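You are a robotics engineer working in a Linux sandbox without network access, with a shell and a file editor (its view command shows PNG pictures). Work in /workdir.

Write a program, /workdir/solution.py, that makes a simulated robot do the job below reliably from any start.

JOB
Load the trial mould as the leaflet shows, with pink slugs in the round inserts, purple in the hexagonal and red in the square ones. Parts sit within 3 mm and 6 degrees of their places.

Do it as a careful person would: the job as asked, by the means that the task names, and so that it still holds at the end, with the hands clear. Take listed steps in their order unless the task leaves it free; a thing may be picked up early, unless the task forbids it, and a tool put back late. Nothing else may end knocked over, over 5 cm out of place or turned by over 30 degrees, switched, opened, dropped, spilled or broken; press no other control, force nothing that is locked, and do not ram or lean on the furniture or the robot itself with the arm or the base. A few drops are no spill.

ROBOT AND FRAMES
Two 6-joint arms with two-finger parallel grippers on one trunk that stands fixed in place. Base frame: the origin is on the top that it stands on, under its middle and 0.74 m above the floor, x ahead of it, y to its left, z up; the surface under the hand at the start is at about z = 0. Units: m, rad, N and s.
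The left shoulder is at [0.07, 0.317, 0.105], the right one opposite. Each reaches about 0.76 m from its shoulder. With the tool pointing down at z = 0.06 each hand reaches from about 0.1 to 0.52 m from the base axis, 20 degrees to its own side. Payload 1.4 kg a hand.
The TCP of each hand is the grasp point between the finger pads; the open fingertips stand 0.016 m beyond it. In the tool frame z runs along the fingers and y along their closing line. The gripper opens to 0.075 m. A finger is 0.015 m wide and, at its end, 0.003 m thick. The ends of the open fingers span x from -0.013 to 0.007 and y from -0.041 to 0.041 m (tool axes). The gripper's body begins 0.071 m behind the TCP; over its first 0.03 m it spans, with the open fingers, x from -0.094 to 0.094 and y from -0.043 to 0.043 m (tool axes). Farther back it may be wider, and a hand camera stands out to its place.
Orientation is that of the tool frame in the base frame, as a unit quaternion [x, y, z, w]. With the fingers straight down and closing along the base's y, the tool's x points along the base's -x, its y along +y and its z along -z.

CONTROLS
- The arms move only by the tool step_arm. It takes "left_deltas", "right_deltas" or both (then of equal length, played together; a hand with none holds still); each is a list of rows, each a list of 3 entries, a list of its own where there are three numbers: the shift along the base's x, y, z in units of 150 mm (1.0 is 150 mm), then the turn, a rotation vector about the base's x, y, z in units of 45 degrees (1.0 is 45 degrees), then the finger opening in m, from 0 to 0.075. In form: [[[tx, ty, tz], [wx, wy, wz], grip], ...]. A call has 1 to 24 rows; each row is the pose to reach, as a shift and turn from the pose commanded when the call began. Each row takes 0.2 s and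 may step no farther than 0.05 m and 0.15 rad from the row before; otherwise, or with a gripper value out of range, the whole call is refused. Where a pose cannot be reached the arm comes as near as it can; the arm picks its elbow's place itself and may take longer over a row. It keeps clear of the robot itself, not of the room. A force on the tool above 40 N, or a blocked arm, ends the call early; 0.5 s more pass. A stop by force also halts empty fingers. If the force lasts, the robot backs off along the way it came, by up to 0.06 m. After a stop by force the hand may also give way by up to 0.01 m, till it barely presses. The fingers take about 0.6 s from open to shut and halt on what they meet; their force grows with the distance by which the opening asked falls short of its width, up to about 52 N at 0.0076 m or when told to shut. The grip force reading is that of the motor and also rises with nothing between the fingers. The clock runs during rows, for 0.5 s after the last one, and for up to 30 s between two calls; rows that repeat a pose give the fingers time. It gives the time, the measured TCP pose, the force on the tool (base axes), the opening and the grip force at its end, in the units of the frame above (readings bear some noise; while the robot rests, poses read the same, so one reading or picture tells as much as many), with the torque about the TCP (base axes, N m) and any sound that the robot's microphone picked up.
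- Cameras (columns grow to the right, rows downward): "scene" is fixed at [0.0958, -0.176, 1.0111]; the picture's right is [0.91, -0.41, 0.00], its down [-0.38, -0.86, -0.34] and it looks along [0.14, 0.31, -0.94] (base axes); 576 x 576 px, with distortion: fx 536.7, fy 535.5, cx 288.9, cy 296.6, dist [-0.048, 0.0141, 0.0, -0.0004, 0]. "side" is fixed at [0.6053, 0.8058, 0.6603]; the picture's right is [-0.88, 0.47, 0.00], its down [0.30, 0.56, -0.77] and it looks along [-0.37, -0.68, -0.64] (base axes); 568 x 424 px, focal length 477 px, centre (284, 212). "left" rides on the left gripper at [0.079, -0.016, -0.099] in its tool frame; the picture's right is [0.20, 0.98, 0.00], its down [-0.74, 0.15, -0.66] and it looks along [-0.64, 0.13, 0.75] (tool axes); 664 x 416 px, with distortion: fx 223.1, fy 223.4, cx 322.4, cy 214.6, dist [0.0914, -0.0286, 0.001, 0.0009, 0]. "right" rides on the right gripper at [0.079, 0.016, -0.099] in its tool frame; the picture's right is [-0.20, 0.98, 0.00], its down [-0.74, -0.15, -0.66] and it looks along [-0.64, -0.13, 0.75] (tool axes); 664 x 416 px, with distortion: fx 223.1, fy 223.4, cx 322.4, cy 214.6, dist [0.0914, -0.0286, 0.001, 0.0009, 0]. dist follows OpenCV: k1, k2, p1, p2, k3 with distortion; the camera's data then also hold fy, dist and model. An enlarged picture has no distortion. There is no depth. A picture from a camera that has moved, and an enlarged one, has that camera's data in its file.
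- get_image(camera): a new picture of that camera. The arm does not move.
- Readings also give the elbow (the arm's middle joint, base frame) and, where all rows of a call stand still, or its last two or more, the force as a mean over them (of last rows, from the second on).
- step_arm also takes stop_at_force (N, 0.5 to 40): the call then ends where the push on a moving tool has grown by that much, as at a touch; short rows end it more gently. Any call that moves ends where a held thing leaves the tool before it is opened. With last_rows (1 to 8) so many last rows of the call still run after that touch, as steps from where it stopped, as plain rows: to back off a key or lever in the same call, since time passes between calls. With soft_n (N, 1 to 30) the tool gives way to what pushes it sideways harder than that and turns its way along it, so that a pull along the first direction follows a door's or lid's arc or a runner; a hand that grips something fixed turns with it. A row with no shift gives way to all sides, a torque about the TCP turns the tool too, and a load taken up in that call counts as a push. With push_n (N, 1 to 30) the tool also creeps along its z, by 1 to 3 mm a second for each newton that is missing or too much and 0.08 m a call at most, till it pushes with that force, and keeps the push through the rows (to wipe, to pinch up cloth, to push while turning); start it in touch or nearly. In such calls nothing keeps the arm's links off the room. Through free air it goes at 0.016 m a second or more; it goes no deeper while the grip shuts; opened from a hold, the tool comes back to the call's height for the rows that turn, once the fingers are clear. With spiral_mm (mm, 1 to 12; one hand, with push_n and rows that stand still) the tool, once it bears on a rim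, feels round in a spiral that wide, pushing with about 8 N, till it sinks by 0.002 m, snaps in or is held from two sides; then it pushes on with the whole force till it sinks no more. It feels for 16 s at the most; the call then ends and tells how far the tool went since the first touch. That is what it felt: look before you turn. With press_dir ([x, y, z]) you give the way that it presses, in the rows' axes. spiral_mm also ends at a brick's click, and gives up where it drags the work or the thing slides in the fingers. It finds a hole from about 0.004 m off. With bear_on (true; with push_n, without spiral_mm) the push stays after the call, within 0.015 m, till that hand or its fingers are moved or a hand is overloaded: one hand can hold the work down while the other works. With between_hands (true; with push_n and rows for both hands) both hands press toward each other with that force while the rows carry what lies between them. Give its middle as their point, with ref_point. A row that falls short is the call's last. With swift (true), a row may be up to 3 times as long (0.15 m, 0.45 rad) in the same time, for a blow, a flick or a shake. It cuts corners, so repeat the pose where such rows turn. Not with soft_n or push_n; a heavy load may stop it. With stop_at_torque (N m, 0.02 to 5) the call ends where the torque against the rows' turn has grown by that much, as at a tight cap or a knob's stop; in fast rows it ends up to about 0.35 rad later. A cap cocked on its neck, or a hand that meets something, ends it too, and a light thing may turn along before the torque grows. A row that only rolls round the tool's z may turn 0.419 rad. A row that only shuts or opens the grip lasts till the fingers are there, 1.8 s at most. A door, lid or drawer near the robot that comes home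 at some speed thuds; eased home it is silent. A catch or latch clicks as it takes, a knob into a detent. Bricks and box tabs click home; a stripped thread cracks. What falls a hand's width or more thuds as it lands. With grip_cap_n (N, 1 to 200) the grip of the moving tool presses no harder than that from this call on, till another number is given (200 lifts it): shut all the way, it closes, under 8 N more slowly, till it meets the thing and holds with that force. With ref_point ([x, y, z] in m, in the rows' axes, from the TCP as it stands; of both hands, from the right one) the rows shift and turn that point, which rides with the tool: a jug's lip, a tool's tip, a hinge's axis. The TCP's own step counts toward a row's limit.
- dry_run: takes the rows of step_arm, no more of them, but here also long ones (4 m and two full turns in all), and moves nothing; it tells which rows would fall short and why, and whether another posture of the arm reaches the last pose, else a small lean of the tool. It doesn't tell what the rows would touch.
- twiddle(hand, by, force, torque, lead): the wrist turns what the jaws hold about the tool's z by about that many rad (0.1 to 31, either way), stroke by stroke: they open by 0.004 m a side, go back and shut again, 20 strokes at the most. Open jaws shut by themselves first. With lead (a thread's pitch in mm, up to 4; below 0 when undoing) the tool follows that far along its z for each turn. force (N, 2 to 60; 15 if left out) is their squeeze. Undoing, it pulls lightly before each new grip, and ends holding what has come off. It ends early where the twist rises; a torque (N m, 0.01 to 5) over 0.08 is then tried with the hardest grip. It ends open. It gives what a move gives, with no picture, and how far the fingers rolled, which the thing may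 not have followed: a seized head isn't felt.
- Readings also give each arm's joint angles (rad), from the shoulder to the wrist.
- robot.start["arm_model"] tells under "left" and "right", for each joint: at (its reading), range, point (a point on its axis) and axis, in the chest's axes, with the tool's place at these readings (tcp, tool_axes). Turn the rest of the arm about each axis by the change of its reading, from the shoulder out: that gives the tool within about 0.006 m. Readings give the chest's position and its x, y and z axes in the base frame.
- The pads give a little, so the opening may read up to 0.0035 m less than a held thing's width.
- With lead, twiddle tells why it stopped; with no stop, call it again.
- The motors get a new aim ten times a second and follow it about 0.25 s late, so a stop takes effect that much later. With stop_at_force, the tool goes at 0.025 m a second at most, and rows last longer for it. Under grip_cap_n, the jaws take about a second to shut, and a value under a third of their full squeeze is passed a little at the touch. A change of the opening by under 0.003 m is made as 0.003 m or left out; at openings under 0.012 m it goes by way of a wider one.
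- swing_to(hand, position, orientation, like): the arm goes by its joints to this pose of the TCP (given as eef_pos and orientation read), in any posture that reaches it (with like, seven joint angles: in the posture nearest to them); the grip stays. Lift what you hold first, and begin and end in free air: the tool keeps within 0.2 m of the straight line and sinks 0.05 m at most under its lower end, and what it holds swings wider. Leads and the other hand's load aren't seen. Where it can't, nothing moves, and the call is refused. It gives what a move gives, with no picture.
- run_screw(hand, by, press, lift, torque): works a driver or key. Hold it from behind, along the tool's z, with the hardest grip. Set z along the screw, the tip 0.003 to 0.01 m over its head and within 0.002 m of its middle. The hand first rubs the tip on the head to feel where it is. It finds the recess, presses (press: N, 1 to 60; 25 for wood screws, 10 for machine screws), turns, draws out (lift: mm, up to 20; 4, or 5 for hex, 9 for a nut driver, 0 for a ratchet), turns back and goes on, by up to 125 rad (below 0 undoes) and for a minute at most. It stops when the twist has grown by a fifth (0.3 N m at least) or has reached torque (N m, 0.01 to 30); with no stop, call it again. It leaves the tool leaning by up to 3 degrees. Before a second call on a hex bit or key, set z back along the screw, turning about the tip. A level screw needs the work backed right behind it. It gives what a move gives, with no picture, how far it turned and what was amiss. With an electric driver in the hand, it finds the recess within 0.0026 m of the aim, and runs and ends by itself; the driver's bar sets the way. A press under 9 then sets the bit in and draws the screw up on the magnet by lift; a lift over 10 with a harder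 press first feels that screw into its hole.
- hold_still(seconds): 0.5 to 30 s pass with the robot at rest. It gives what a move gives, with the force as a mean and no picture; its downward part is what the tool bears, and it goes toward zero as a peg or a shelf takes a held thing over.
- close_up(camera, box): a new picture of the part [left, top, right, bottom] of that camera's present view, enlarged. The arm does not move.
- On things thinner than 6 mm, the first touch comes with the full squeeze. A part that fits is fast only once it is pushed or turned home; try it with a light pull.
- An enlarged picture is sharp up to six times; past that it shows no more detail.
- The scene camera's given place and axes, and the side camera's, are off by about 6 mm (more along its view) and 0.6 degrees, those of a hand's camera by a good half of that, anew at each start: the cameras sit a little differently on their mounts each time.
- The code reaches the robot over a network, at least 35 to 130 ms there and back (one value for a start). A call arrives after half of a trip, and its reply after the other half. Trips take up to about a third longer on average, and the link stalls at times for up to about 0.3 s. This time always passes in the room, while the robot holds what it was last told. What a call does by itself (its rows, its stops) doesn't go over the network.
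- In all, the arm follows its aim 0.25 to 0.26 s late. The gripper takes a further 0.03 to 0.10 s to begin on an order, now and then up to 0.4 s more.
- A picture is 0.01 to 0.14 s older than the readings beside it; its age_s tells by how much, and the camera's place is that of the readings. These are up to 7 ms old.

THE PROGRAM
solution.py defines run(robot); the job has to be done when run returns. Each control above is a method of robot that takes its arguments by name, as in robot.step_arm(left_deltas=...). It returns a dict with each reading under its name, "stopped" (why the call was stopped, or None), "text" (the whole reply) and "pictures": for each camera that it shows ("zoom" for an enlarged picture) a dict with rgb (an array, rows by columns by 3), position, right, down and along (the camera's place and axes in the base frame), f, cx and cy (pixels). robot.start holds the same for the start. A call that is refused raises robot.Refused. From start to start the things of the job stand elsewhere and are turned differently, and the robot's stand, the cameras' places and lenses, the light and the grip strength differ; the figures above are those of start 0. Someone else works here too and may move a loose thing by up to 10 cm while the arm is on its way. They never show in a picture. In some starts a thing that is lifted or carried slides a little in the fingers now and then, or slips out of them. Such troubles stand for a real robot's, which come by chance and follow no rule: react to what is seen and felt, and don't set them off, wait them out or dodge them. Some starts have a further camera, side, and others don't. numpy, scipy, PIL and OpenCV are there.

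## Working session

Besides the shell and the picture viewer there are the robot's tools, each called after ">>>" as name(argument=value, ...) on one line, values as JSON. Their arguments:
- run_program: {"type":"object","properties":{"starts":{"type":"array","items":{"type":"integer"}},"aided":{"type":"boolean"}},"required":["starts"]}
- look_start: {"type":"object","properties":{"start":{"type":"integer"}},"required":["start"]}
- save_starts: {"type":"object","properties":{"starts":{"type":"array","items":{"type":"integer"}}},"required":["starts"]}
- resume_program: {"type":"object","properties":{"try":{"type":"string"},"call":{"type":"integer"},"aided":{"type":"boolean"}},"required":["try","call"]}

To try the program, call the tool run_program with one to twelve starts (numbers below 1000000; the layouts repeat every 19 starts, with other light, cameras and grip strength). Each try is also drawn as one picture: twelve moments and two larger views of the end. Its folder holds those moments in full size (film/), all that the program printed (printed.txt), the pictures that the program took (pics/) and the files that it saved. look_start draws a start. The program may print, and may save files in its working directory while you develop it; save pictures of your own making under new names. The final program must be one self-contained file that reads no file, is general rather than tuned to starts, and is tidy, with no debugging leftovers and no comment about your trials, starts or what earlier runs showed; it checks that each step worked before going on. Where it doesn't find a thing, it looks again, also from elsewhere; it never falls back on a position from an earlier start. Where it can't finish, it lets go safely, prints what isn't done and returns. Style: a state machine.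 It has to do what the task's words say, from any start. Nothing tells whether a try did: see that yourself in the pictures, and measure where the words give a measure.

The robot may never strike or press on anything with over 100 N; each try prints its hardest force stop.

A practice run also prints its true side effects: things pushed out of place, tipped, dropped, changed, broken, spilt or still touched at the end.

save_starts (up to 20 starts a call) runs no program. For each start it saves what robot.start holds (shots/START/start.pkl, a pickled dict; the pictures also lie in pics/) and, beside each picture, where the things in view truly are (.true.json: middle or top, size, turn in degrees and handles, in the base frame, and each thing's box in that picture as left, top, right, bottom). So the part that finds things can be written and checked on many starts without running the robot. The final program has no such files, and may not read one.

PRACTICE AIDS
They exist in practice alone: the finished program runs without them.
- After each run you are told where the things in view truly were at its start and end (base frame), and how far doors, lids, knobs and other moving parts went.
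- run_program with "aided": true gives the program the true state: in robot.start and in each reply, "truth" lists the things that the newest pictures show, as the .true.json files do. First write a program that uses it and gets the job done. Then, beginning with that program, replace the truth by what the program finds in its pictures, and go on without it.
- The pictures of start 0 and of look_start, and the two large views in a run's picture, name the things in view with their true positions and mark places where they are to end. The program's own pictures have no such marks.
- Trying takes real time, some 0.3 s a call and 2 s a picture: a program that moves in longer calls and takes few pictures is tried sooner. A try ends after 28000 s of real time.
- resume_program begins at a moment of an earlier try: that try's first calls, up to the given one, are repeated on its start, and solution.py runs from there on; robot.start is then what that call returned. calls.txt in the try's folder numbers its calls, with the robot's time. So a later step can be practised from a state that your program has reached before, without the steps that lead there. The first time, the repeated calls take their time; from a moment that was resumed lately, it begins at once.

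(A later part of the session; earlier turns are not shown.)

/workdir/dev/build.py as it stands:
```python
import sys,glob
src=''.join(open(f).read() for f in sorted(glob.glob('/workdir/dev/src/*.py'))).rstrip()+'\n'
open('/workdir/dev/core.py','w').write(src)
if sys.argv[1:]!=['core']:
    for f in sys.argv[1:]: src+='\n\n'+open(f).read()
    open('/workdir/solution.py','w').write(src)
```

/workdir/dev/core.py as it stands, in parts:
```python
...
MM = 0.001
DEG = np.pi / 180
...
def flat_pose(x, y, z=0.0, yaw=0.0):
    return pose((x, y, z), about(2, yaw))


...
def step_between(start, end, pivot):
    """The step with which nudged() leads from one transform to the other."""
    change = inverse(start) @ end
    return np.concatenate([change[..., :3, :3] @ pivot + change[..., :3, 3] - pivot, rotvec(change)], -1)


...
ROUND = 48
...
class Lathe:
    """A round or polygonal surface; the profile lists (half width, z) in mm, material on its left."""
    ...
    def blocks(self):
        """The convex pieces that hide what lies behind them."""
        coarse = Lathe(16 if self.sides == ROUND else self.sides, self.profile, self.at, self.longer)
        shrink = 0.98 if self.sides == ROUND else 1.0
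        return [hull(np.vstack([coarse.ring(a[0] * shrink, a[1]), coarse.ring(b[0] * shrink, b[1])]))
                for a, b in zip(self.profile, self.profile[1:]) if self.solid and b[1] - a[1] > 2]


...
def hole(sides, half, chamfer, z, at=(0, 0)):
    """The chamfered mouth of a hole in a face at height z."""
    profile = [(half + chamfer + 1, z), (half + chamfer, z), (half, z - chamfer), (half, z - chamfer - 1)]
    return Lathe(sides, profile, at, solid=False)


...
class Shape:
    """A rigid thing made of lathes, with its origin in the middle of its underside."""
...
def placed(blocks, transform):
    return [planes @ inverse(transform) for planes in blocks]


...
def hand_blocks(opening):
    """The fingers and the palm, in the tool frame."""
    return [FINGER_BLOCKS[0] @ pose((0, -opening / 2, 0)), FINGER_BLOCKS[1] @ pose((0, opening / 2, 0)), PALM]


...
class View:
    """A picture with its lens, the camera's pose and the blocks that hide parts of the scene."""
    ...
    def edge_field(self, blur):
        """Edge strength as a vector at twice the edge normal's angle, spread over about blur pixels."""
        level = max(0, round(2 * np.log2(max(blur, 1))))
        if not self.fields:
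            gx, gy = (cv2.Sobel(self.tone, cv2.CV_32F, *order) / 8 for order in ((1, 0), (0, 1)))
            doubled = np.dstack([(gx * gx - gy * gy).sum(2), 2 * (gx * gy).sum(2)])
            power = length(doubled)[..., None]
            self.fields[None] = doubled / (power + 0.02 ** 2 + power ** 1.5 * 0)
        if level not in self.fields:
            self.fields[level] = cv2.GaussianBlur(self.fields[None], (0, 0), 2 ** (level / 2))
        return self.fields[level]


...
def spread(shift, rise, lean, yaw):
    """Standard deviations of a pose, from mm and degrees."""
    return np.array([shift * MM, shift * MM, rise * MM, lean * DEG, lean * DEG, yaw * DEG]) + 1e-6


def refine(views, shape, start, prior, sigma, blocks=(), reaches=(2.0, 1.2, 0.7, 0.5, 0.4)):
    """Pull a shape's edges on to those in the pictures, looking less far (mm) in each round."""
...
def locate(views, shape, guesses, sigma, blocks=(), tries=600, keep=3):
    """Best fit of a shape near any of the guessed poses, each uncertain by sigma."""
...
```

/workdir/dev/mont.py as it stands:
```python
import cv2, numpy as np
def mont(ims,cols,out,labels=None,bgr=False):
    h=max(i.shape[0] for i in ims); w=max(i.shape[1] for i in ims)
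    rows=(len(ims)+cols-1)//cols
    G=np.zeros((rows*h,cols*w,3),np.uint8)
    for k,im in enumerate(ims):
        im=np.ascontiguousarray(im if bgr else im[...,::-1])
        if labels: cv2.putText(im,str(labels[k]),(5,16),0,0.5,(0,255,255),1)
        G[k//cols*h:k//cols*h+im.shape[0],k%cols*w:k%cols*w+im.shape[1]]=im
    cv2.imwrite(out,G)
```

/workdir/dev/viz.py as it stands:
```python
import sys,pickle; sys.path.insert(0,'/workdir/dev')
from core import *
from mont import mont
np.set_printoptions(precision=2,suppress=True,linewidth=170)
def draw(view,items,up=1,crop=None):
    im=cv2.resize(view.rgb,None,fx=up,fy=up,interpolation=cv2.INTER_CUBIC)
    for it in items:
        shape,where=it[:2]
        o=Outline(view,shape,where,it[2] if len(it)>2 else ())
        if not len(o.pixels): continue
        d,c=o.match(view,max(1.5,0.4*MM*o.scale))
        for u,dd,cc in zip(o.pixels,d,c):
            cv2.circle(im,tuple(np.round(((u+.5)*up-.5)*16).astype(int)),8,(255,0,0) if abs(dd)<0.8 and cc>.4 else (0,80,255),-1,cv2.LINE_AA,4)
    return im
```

View /workdir/pics/a.png

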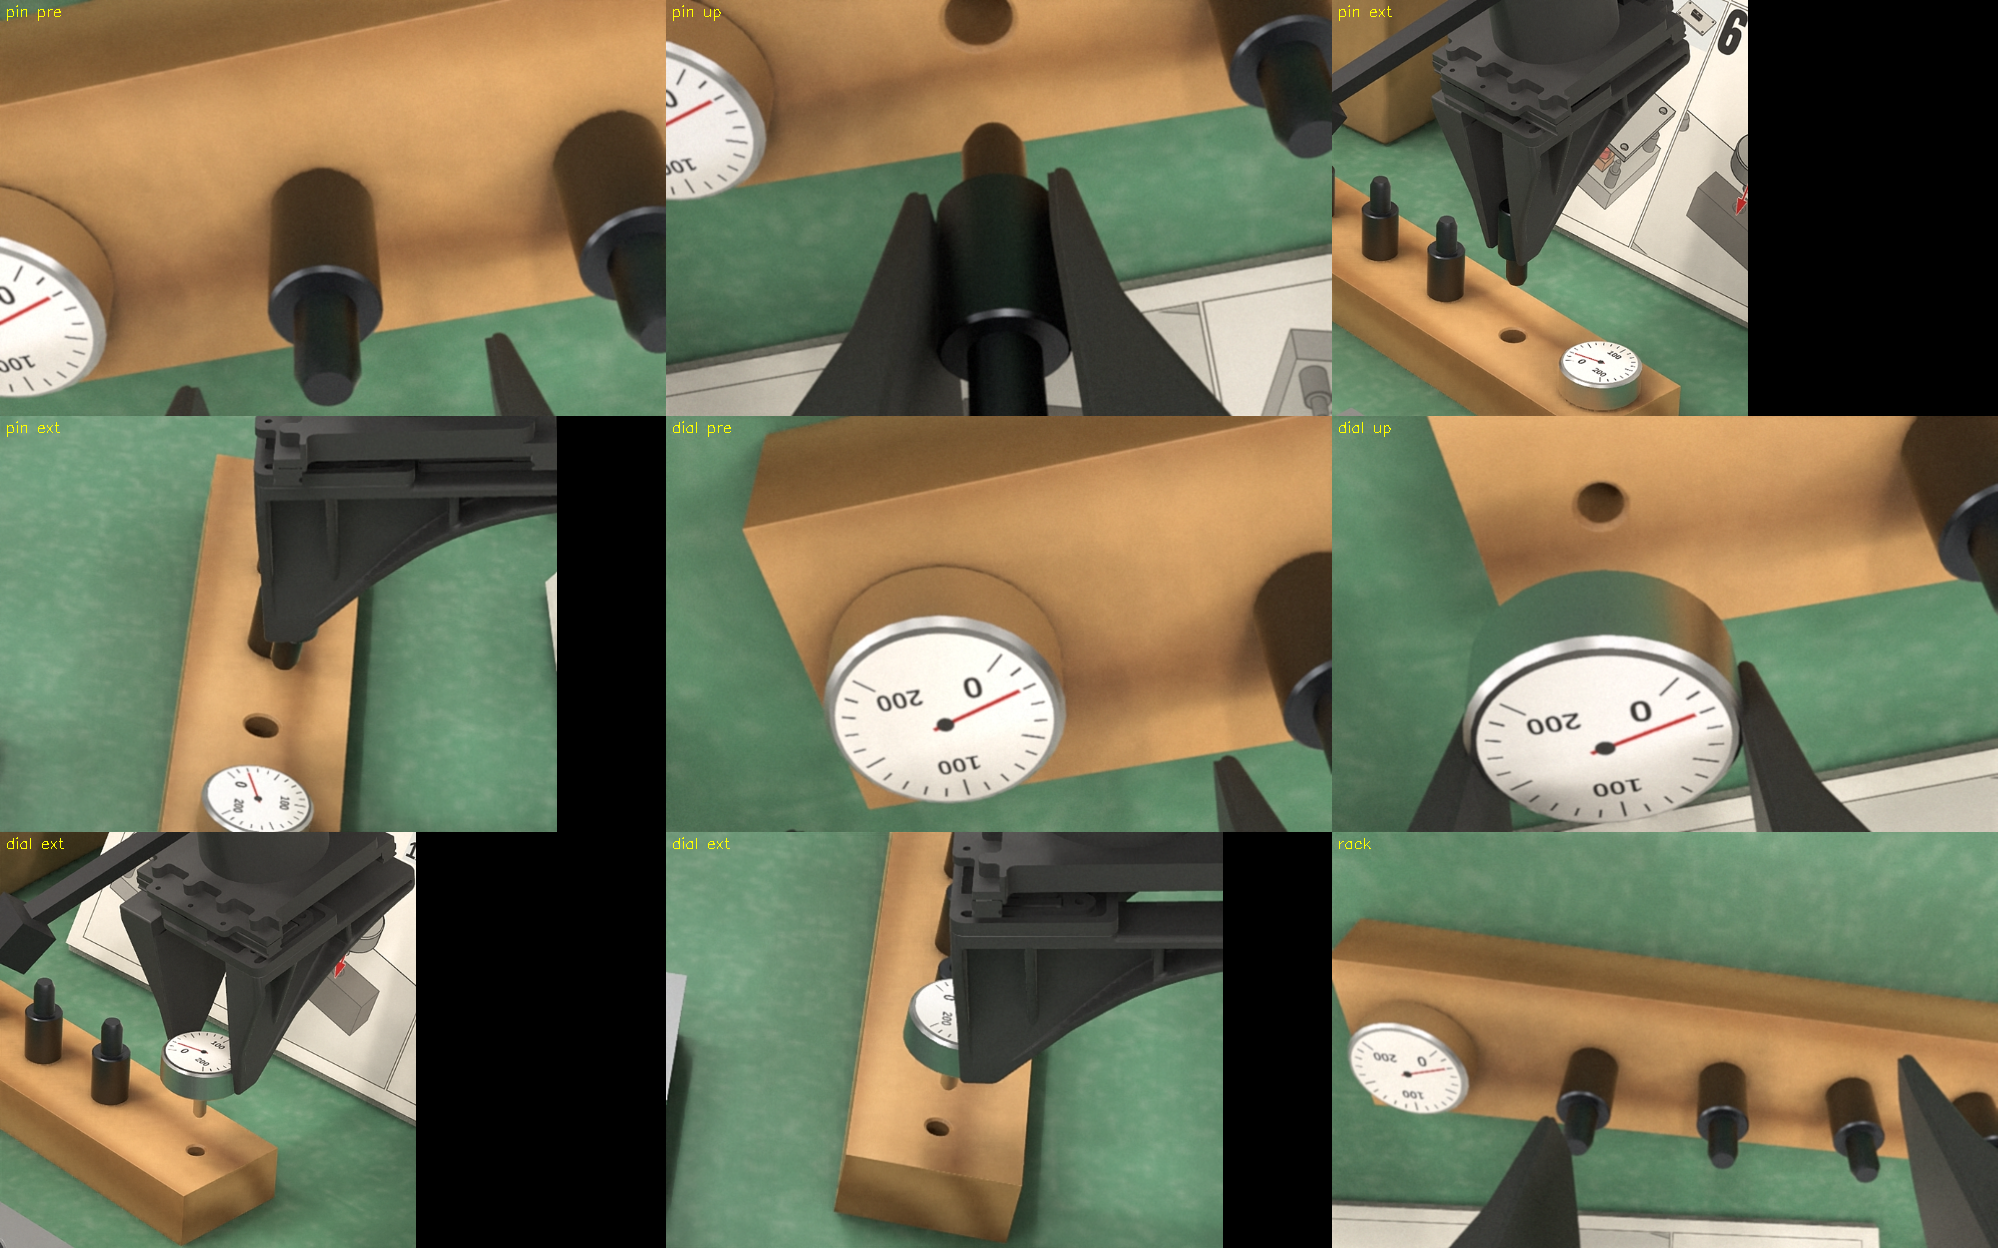

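View /workdir/pics/b.png

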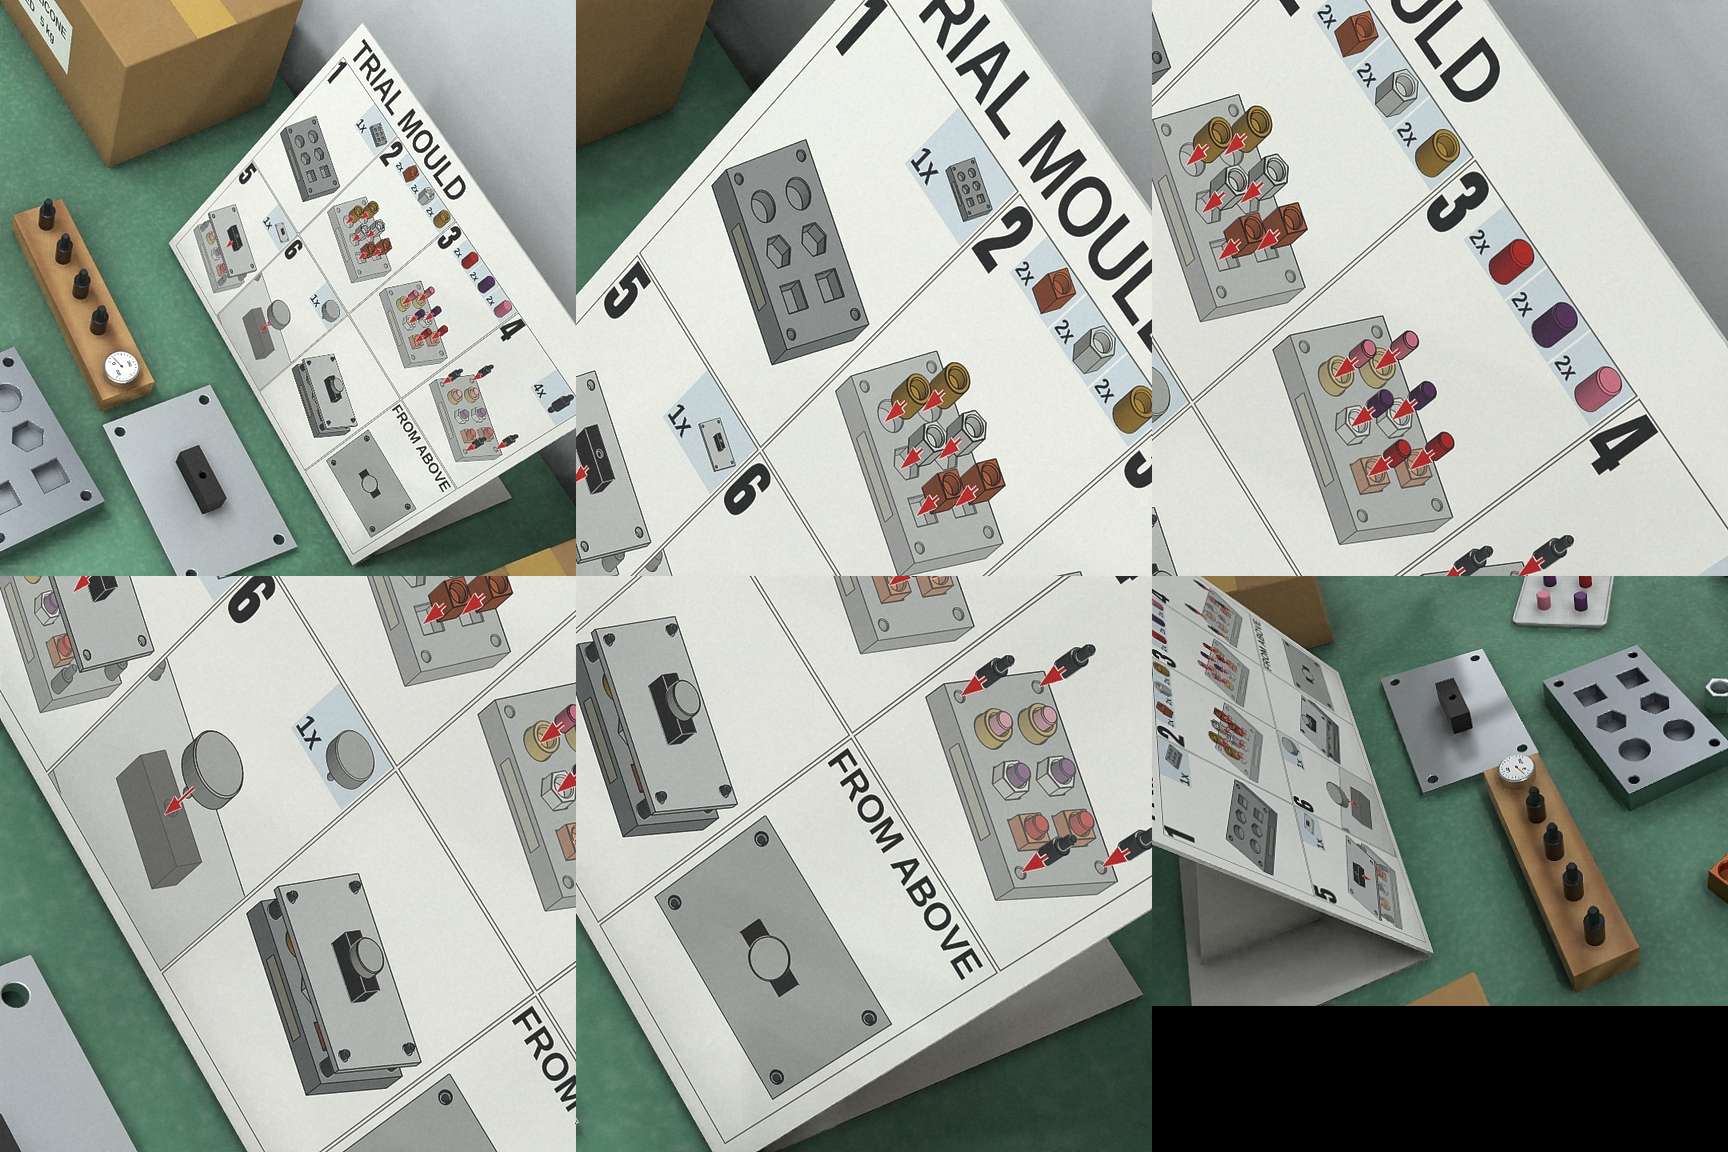

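```bash
cd /workdir; sed -i 's/ + power \*\* 1.5 \* 0//' dev/src/e_view.py; python3 dev/build.py core; grep -o '"name": "guide pin"[^}]*' shots/*/pics/000_scene.true.json | cut -d: -f2- | cut -c1-150 | head -4
cat > dev/tune.py <<'E'
from viz import *
import core
from scipy.optimize import minimize
L6=pickle.load(open('runs/006_start1/log.pkl','rb')); L7=pickle.load(open('runs/007_start1/log.pkl','rb'))
def V(l): return View(l['pic'],l['camera'],placed(hand_blocks(l['w']),l['tool']))
def tune(build,p0,cases,free,iters=3,step=0.5):
    p=dict(p0); sh=build(**p); 
    st=[locate([v],sh,[W],sg,tries=1500).where for v,W,sg in cases]
    def ev(p,keep=False):
        sh=build(**p); fs=[refine([v],sh,s,W if sg[2]<1e-3 else s,sg,reaches=(1.0,0.6,0.4,0.4)) for (v,W,sg),s in zip(cases,st)]
        return np.mean([f.quality for f in fs]),fs
    best,fs=ev(p)
    for it in range(iters):
        for k in free:
            for d in (step,-step):
                while True:
                    q=dict(p); q[k]=round(p[k]+d,3); s,f=ev(q)
                    if s>best: best,p,fs=s,q,f
                    else: break
        st=[f.where for f in fs]; step/=2; print(round(best,3),p,flush=True)
    for (v,W,sg),f in zip(cases,fs):
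        e=step_between(W,f.where,sh.middle); print('  q %.2f seen %.2f'%(f.quality,f.seen),e[:3]*1000,e[3:]/DEG)
    return p,[draw(v,[(build(**p),f.where)]) for (v,W,sg),f in zip(cases,fs)]
E
cat > dev/l1.py <<'E'
from tune import *
def pin(h=57.5,a=16,b=42,r=9,rs=5,t0=4,r0=3.5,t1=4,r1=3.5,c=0.8,c0=0.01):
    return Shape('pin',[Lathe(ROUND,[(0,0),(r0,0),(rs,t0),(rs,a),(r-c0,a),(r,a+c0),(r,b-c),(r-c,b),(rs,b),(rs,h-t1),(r1,h),(0,h)])],ROUND,1*MM)
p0=dict(h=57.5,a=16,b=42,r=9,rs=5,t0=4,r0=3.5,t1=4,r1=3.5,c=0.8)
cases=[(V(L7[i]),L7[i]['where'],spread(3,3,1.5,.01)) for i in (20,21,22,23)]
for l in (L7[33],):
    for W in l['pins'][:3]: cases.append((V(l),W,spread(3,3,1,.01)))
p,ims=tune(pin,p0,cases,['a','b','rs','t0','r0','t1','r1','c','h'],step=0.5)
mont(ims[:6],3,'pics/a.png')
E
time python3 dev/l1.py
```

```text
"name": "guide pin", "centre": [0.462, 0.448, 0.041], "size": [0.018, 0.018, 0.057], "yaw": -92.0, "tilt": 0, "foot_top_z": [0.012, 0.069], "box": [31
"name": "guide pin", "centre": [0.46, 0.4, 0.041], "size": [0.018, 0.018, 0.057], "yaw": -92.0, "tilt": 0, "foot_top_z": [0.012, 0.069], "box": [326, 
"name": "guide pin", "centre": [0.458, 0.352, 0.041], "size": [0.018, 0.018, 0.057], "yaw": -92.0, "tilt": 0, "foot_top_z": [0.012, 0.069], "box": [33
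"name": "guide pin", "centre": [0.456, 0.304, 0.041], "size": [0.018, 0.018, 0.057], "yaw": -92.0, "tilt": 0, "foot_top_z": [0.012, 0.069], "box": [34
0.713 {'h': 57.5, 'a': 17.0, 'b': 42.5, 'r': 9, 'rs': 5, 't0': 2.5, 'r0': 3.5, 't1': 2.0, 'r1': 3.5, 'c': 0.8}
0.716 {'h': 57.75, 'a': 17.0, 'b': 42.75, 'r': 9, 'rs': 5, 't0': 2.5, 'r0': 3.75, 't1': 2.0, 'r1': 3.25, 'c': 0.8}
0.719 {'h': 57.875, 'a': 17.0, 'b': 42.75, 'r': 9, 'rs': 5, 't0': 2.5, 'r0': 3.625, 't1': 2.0, 'r1': 3.25, 'c': 0.675}
  q 0.69 seen 0.79 [ 3.32  5.19 -3.11] [1.09 0.09 0.  ]
  q 0.71 seen 0.68 [ 3.14  5.43 -2.46] [1.11 0.11 0.  ]
  q 0.65 seen 0.38 [ 1.62  5.93 -2.03] [ 0.97 -0.32 -0.  ]
  q 0.86 seen 0.38 [ 2.27  6.36 -2.77] [ 0.97 -0.6   0.  ]
  q 0.72 seen 0.67 [ 0.64  7.34 -5.85] [1.39 0.29 0.  ]
  q 0.70 seen 0.77 [ 0.77  8.   -6.19] [0.98 0.46 0.  ]
  q 0.71 seen 0.79 [-0.74  7.9  -6.27] [0.5  0.76 0.  ]
real	0m11.403s
user	0m12.045s
sys	0m0.401s
```

View /workdir/pics/a.png

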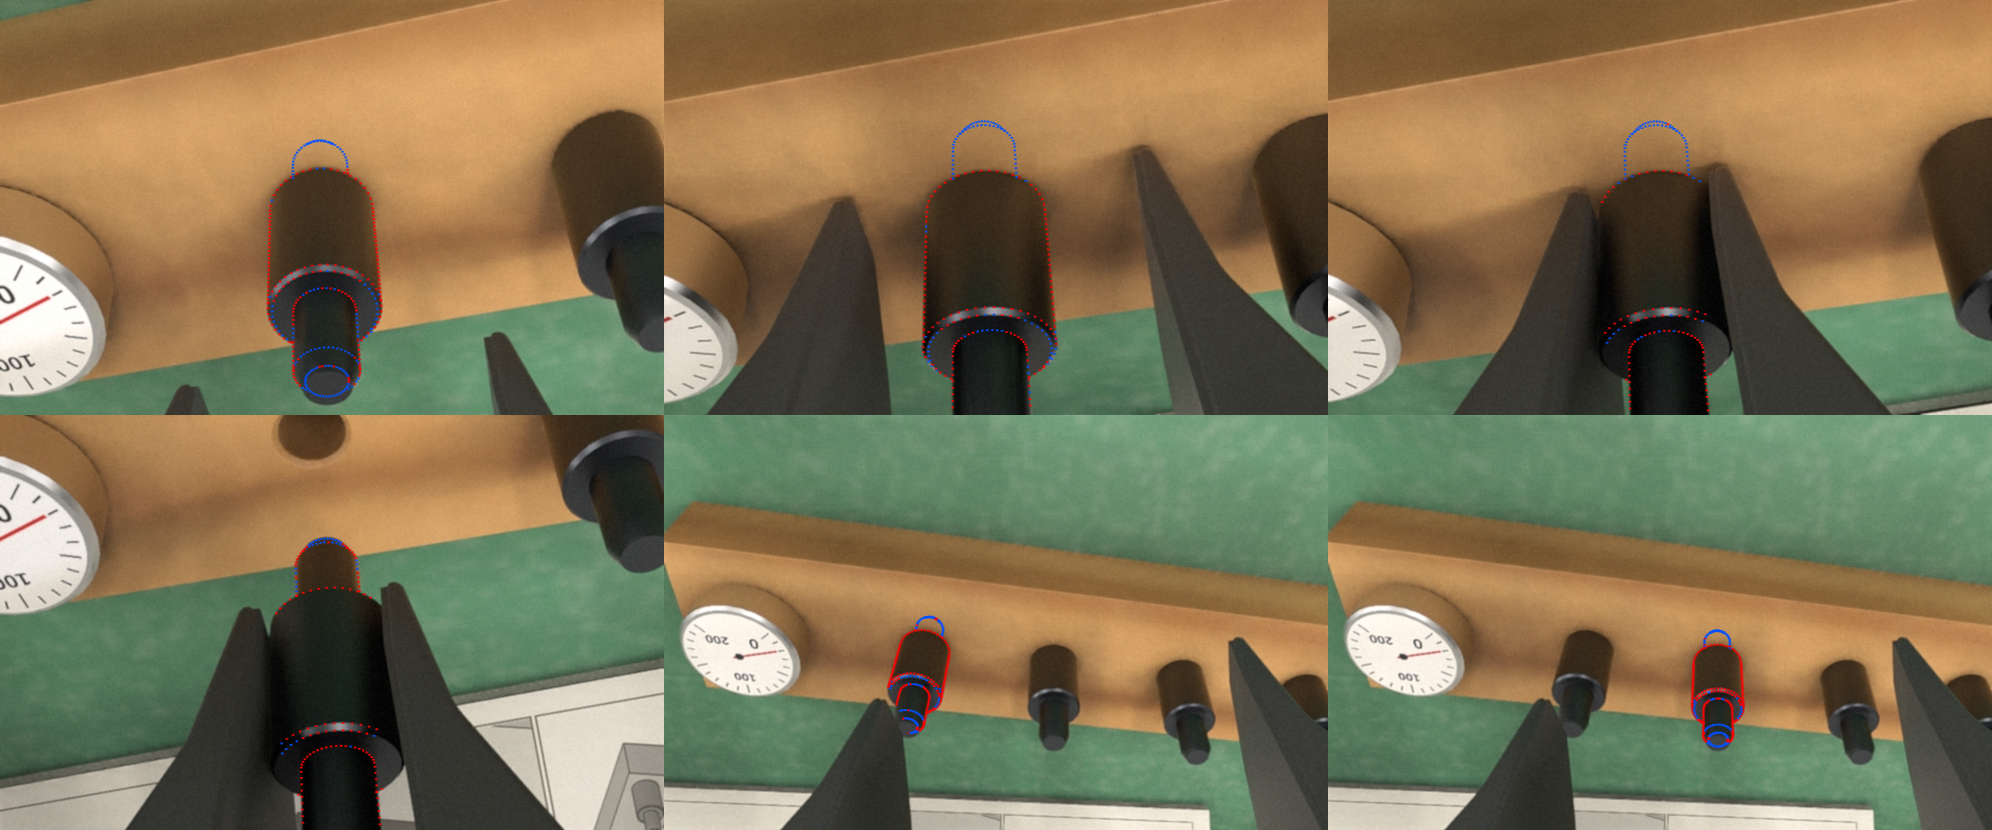

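```bash
cd /workdir; cat > dev/l1.py <<'E'
from tune import *
def pin(h=57.5,a=16,b=42,r=9,rs=5,t0=4,r0=3.5,t1=4,r1=3.5,c=0.8,c0=0.01,rl=5):
    return Shape('pin',[Lathe(ROUND,[(0,0),(r0,0),(rl,t0),(rl,a),(r-c0,a),(r,a+c0),(r,b-c),(r-c,b),(rs,b),(rs,h-t1),(r1,h),(0,h)])],ROUND,1*MM)
p0=dict(h=57,a=14,b=40,r=9,rs=5,rl=5,t0=2,r0=3,t1=4,r1=3.3,c=0.8,c0=0.01)
cases=[(V(L7[i]),L7[i]['where'],spread(3,3,1.5,.01)) for i in (20,21,22,23)]
for l in (L7[33],):
    for W in l['pins'][:3]: cases.append((V(l),W,spread(3,3,1,.01)))
p,ims=tune(pin,p0,cases,['a','b','rs','rl','t0','r0','t1','r1','c','h','c0'],step=0.5)
out=[ims[0],ims[3]]
def ins(sides,half):
    def f(h=28,half=half,c=0.8,c0=0.8,rc=10,cc=1.5):
        return Shape('i',[Lathe(sides,[(0,0),(half-c0,0),(half,c0),(half,h-c),(half-c,h),(0,h)]),hole(ROUND,rc,cc,h)],sides,1*MM)
    return f
for k,(sides,half) in enumerate([(ROUND,16),(6,15),(4,14)]):
    cases=[(V(L6[i]),L6[i]['where'],spread(3,3,1.5,.01 if k==0 else 3)) for i in range(14+6*k,18+6*k)]
    if k==1: cases=[(v,W@flat_pose(0,0,0,0),s) for v,W,s in cases]
    p,ims=tune(ins(sides,half),dict(h=28,half=half,c=0.8,c0=0.3,rc=10,cc=1.5),cases,['c','c0','rc','cc','half'],step=0.4)
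    out+=[ims[0],ims[3]]
mont([cv2.resize(i[:,120:560],None,fx=1.1,fy=1.1) for i in out],4,'pics/a.png')
E
time python3 dev/l1.py
```

```text
0.775 {'h': 57, 'a': 14, 'b': 40, 'r': 9, 'rs': 5, 'rl': 3.0, 't0': 2, 'r0': 1.5, 't1': 4, 'r1': 3.3, 'c': 0.8, 'c0': 0.01}
0.816 {'h': 56.75, 'a': 14, 'b': 40, 'r': 9, 'rs': 5, 'rl': 1.5, 't0': 2, 'r0': 0.25, 't1': 4.25, 'r1': 3.55, 'c': 0.8, 'c0': 0.01}Traceback (most recent call last):
  File "/workdir/dev/l1.py", line 8, in <module>
    p,ims=tune(pin,p0,cases,['a','b','rs','rl','t0','r0','t1','r1','c','h','c0'],step=0.5)
          ~~~~^^^^^^^^^^^^^^^^^^^^^^^^^^^^^^^^^^^^^^^^^^^^^^^^^^^^^^^^^^^^^^^^^^^^^^^^^^^^
  File "/workdir/dev/tune.py", line 17, in tune
    q=dict(p); q[k]=round(p[k]+d,3); s,f=ev(q)
                                         ~~^^^
  File "/workdir/dev/tune.py", line 10, in ev
    sh=build(**p); fs=[refine([v],sh,s,W if sg[2]<1e-3 else s,sg,reaches=(1.0,0.6,0.4,0.4)) for (v,W,sg),s in zip(cases,st)]
  File "/workdir/dev/l1.py", line 3, in pin
    return Shape('pin',[Lathe(ROUND,[(0,0),(r0,0),(rl,t0),(rl,a),(r-c0,a),(r,a+c0),(r,b-c),(r-c,b),(rs,b),(rs,h-t1),(r1,h),(0,h)])],ROUND,1*MM)
  File "/workdir/dev/core.py", line 192, in __init__
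    self.blocks = [block for lathe in lathes for block in lathe.blocks()]
                                                          ~~~~~~~~~~~~^^
  File "/workdir/dev/core.py", line 164, in blocks
    return [hull(np.vstack([coarse.ring(a[0] * shrink, a[1]), coarse.ring(b[0] * shrink, b[1])]))
            ~~~~^^^^^^^^^^^^^^^^^^^^^^^^^^^^^^^^^^^^^^^^^^^^^^^^^^^^^^^^^^^^^^^^^^^^^^^^^^^^^^^^^
  File "/workdir/dev/core.py", line 170, in hull
    return np.unique(ConvexHull(points).equations.round(7), axis=0)
                     ~~~~~~~~~~^^^^^^^^
  File "scipy/spatial/_qhull.pyx", line 2492, in scipy.spatial._qhull.ConvexHull.__init__
  File "scipy/spatial/_qhull.pyx", line 356, in scipy.spatial._qhull._Qhull.__init__
scipy.spatial._qhull.QhullError: QH6013 qhull input error: input is less than 3-dimensional since all points have the same x coordinate    0

While executing:  | qhull i Qt
Options selected for Qhull 2020.2.r 2020/08/31:
  run-id 1654385835  incidence  Qtriangulate  _pre-merge  _zero-centrum
  _max-width 0.012  Error-roundoff 1.3e-17  _one-merge 8.8e-17
  _near-inside 4.4e-16  Visible-distance 2.5e-17  U-max-coplanar 2.5e-17
  Width-outside 5e-17  _wide-facet 1.5e-16  _maxoutside 1e-16


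real	0m11.339s
user	0m12.166s
sys	0m0.220s
```

View /workdir/pics/a.png

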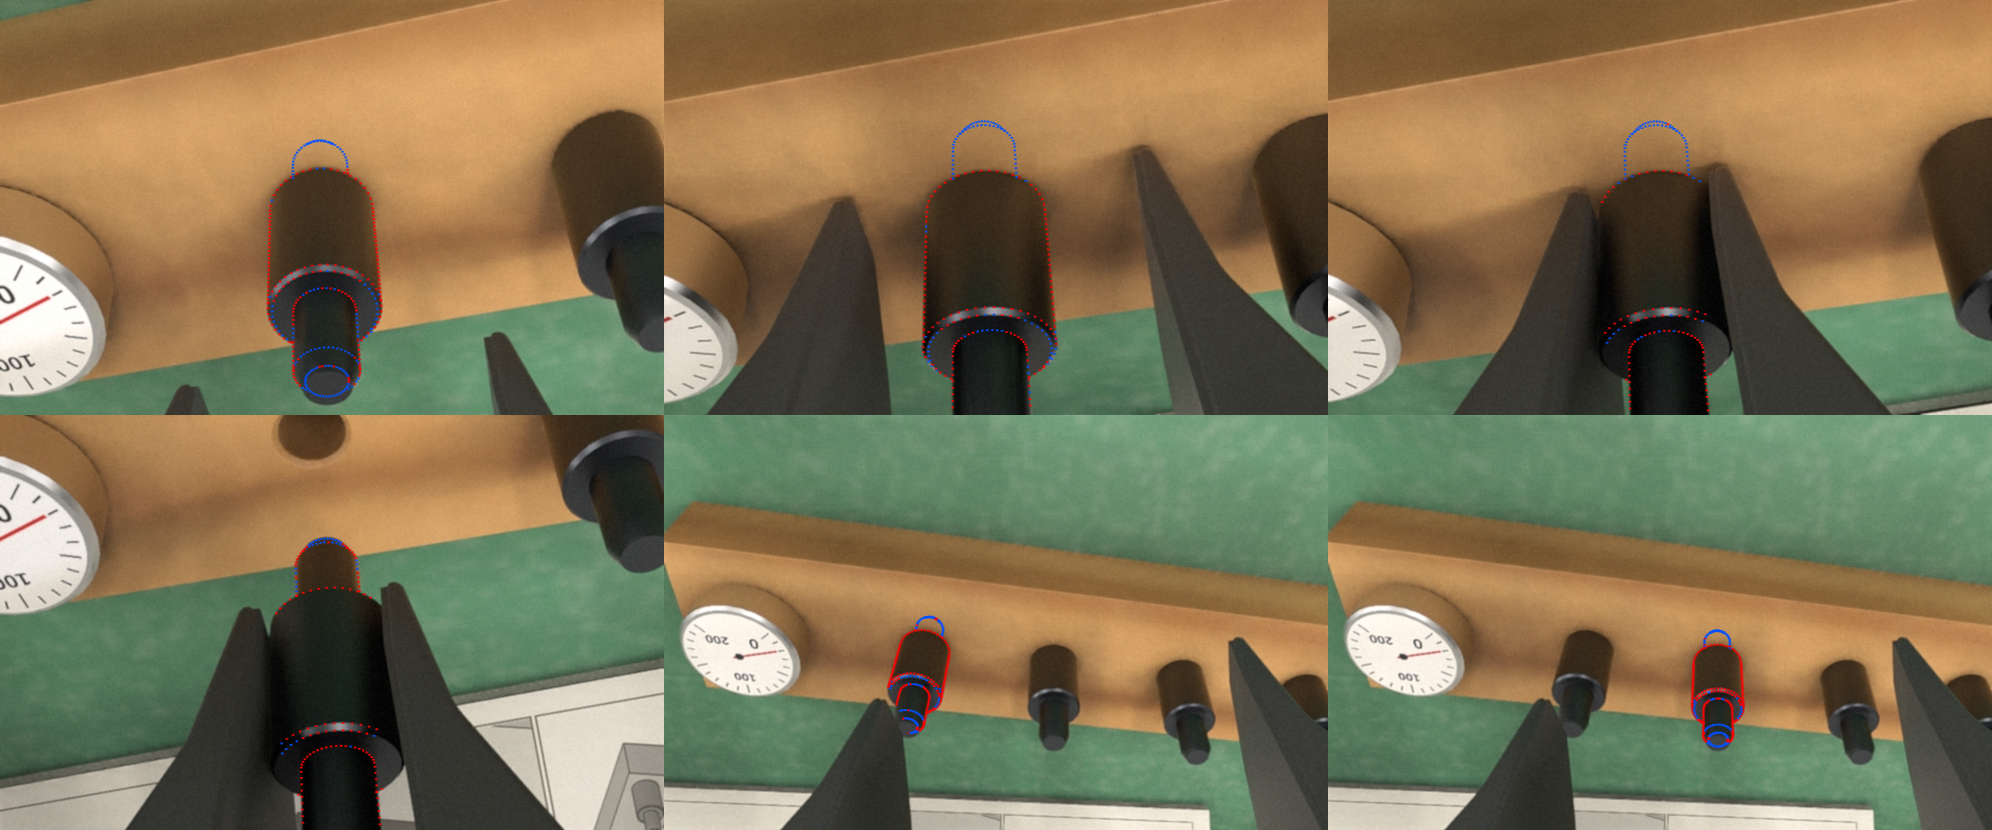

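```bash
cd /workdir; python3 - <<'E'
s=open('dev/l1.py').read()
s=s.replace("p,ims=tune(pin","for k,c in enumerate(cases):\n    if k!=3: c[0].blocks.append(np.array([[0,0,1,-0.0235]]))\np,ims=tune(pin")
open('dev/l1.py','w').write(s)
E
time python3 dev/l1.py
```

```text
0.816 {'h': 57, 'a': 14, 'b': 40, 'r': 9, 'rs': 5, 'rl': 5, 't0': 1.5, 'r0': 3, 't1': 4.5, 'r1': 3.3, 'c': 0.8, 'c0': 0.01}
0.825 {'h': 56.75, 'a': 14, 'b': 40, 'r': 9, 'rs': 5, 'rl': 5, 't0': 1.5, 'r0': 3.25, 't1': 4.25, 'r1': 3.55, 'c': 0.8, 'c0': 0.01}
0.831 {'h': 56.75, 'a': 14, 'b': 40, 'r': 9, 'rs': 5, 'rl': 4.875, 't0': 1.625, 'r0': 3.25, 't1': 4.25, 'r1': 3.55, 'c': 0.675, 'c0': 0.26}
  q 0.82 seen 0.72 [ 3.33  5.13 -0.35] [1.27 0.06 0.  ]
  q 0.84 seen 0.57 [3.15 5.39 0.28] [1.12 0.13 0.  ]
  q 0.88 seen 0.27 [1.61 5.91 0.7 ] [ 0.94 -0.35 -0.  ]
  q 0.81 seen 0.35 [2.2  6.1  0.22] [ 1.36 -0.63 -0.  ]
  q 0.82 seen 0.45 [ 0.6   7.04 -3.11] [ 0.31  0.35 -0.  ]
  q 0.81 seen 0.58 [ 0.81  8.23 -3.61] [ 0.83  0.29 -0.  ]
  q 0.83 seen 0.58 [-0.66  7.8  -3.33] [0.87 0.86 0.  ]
0.777 {'h': 28, 'half': 16, 'c': 0.8, 'c0': 1.1, 'rc': 10, 'cc': 1.5}
0.826 {'h': 28, 'half': 16, 'c': 0.6, 'c0': 1.3, 'rc': 10.2, 'cc': 1.5}
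0.828 {'h': 28, 'half': 16, 'c': 0.5, 'c0': 1.2, 'rc': 10.2, 'cc': 1.5}
  q 0.80 seen 0.87 [-0.78  1.84  0.57] [-0.66  0.67  0.01]
  q 0.79 seen 0.86 [-1.02  2.3   0.2 ] [-0.74  0.67  0.01]
  q 0.84 seen 0.64 [-0.68  2.56  0.46] [-0.76  0.37  0.01]
  q 0.88 seen 0.65 [-0.69  2.33  0.43] [-0.68  0.55  0.01]
0.712 {'h': 28, 'half': 15, 'c': 0.8, 'c0': 1.1, 'rc': 10, 'cc': 1.5}
0.78 {'h': 28, 'half': 15, 'c': 0.6, 'c0': 1.3, 'rc': 10.2, 'cc': 1.5}
0.782 {'h': 28, 'half': 15, 'c': 0.6, 'c0': 1.1, 'rc': 10.2, 'cc': 1.5}
  q 0.79 seen 0.85 [-1.75  1.96  1.54] [-0.62  0.79 -0.01]
  q 0.76 seen 0.84 [-1.03  3.15  1.26] [-0.69  0.75 -0.32]
  q 0.82 seen 0.56 [-2.19  2.11  1.61] [-0.68  0.76 -0.14]
  q 0.76 seen 0.56 [-2.06  1.64  1.58] [-0.58  0.87 -0.23]
0.767 {'h': 28, 'half': 14, 'c': 0.8, 'c0': 0.7, 'rc': 10, 'cc': 1.5}
0.821 {'h': 28, 'half': 14, 'c': 0.6, 'c0': 1.1, 'rc': 10.2, 'cc': 1.5}
0.828 {'h': 28, 'half': 14, 'c': 0.5, 'c0': 0.9, 'rc': 10.2, 'cc': 1.5}
  q 0.75 seen 0.84 [-2.86 -0.15 -0.24] [-0.23 -0.14 -1.35]
  q 0.83 seen 0.83 [-3.4  -0.05  0.06] [-1.25 -0.19 -0.78]
  q 0.86 seen 0.54 [-3.81  0.7   0.12] [-0.57 -0.03  0.16]
  q 0.87 seen 0.54 [-4.09  0.9   0.16] [-0.67 -0.01  0.19]
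real	0m20.589s
user	0m22.565s
sys	0m0.287s
```

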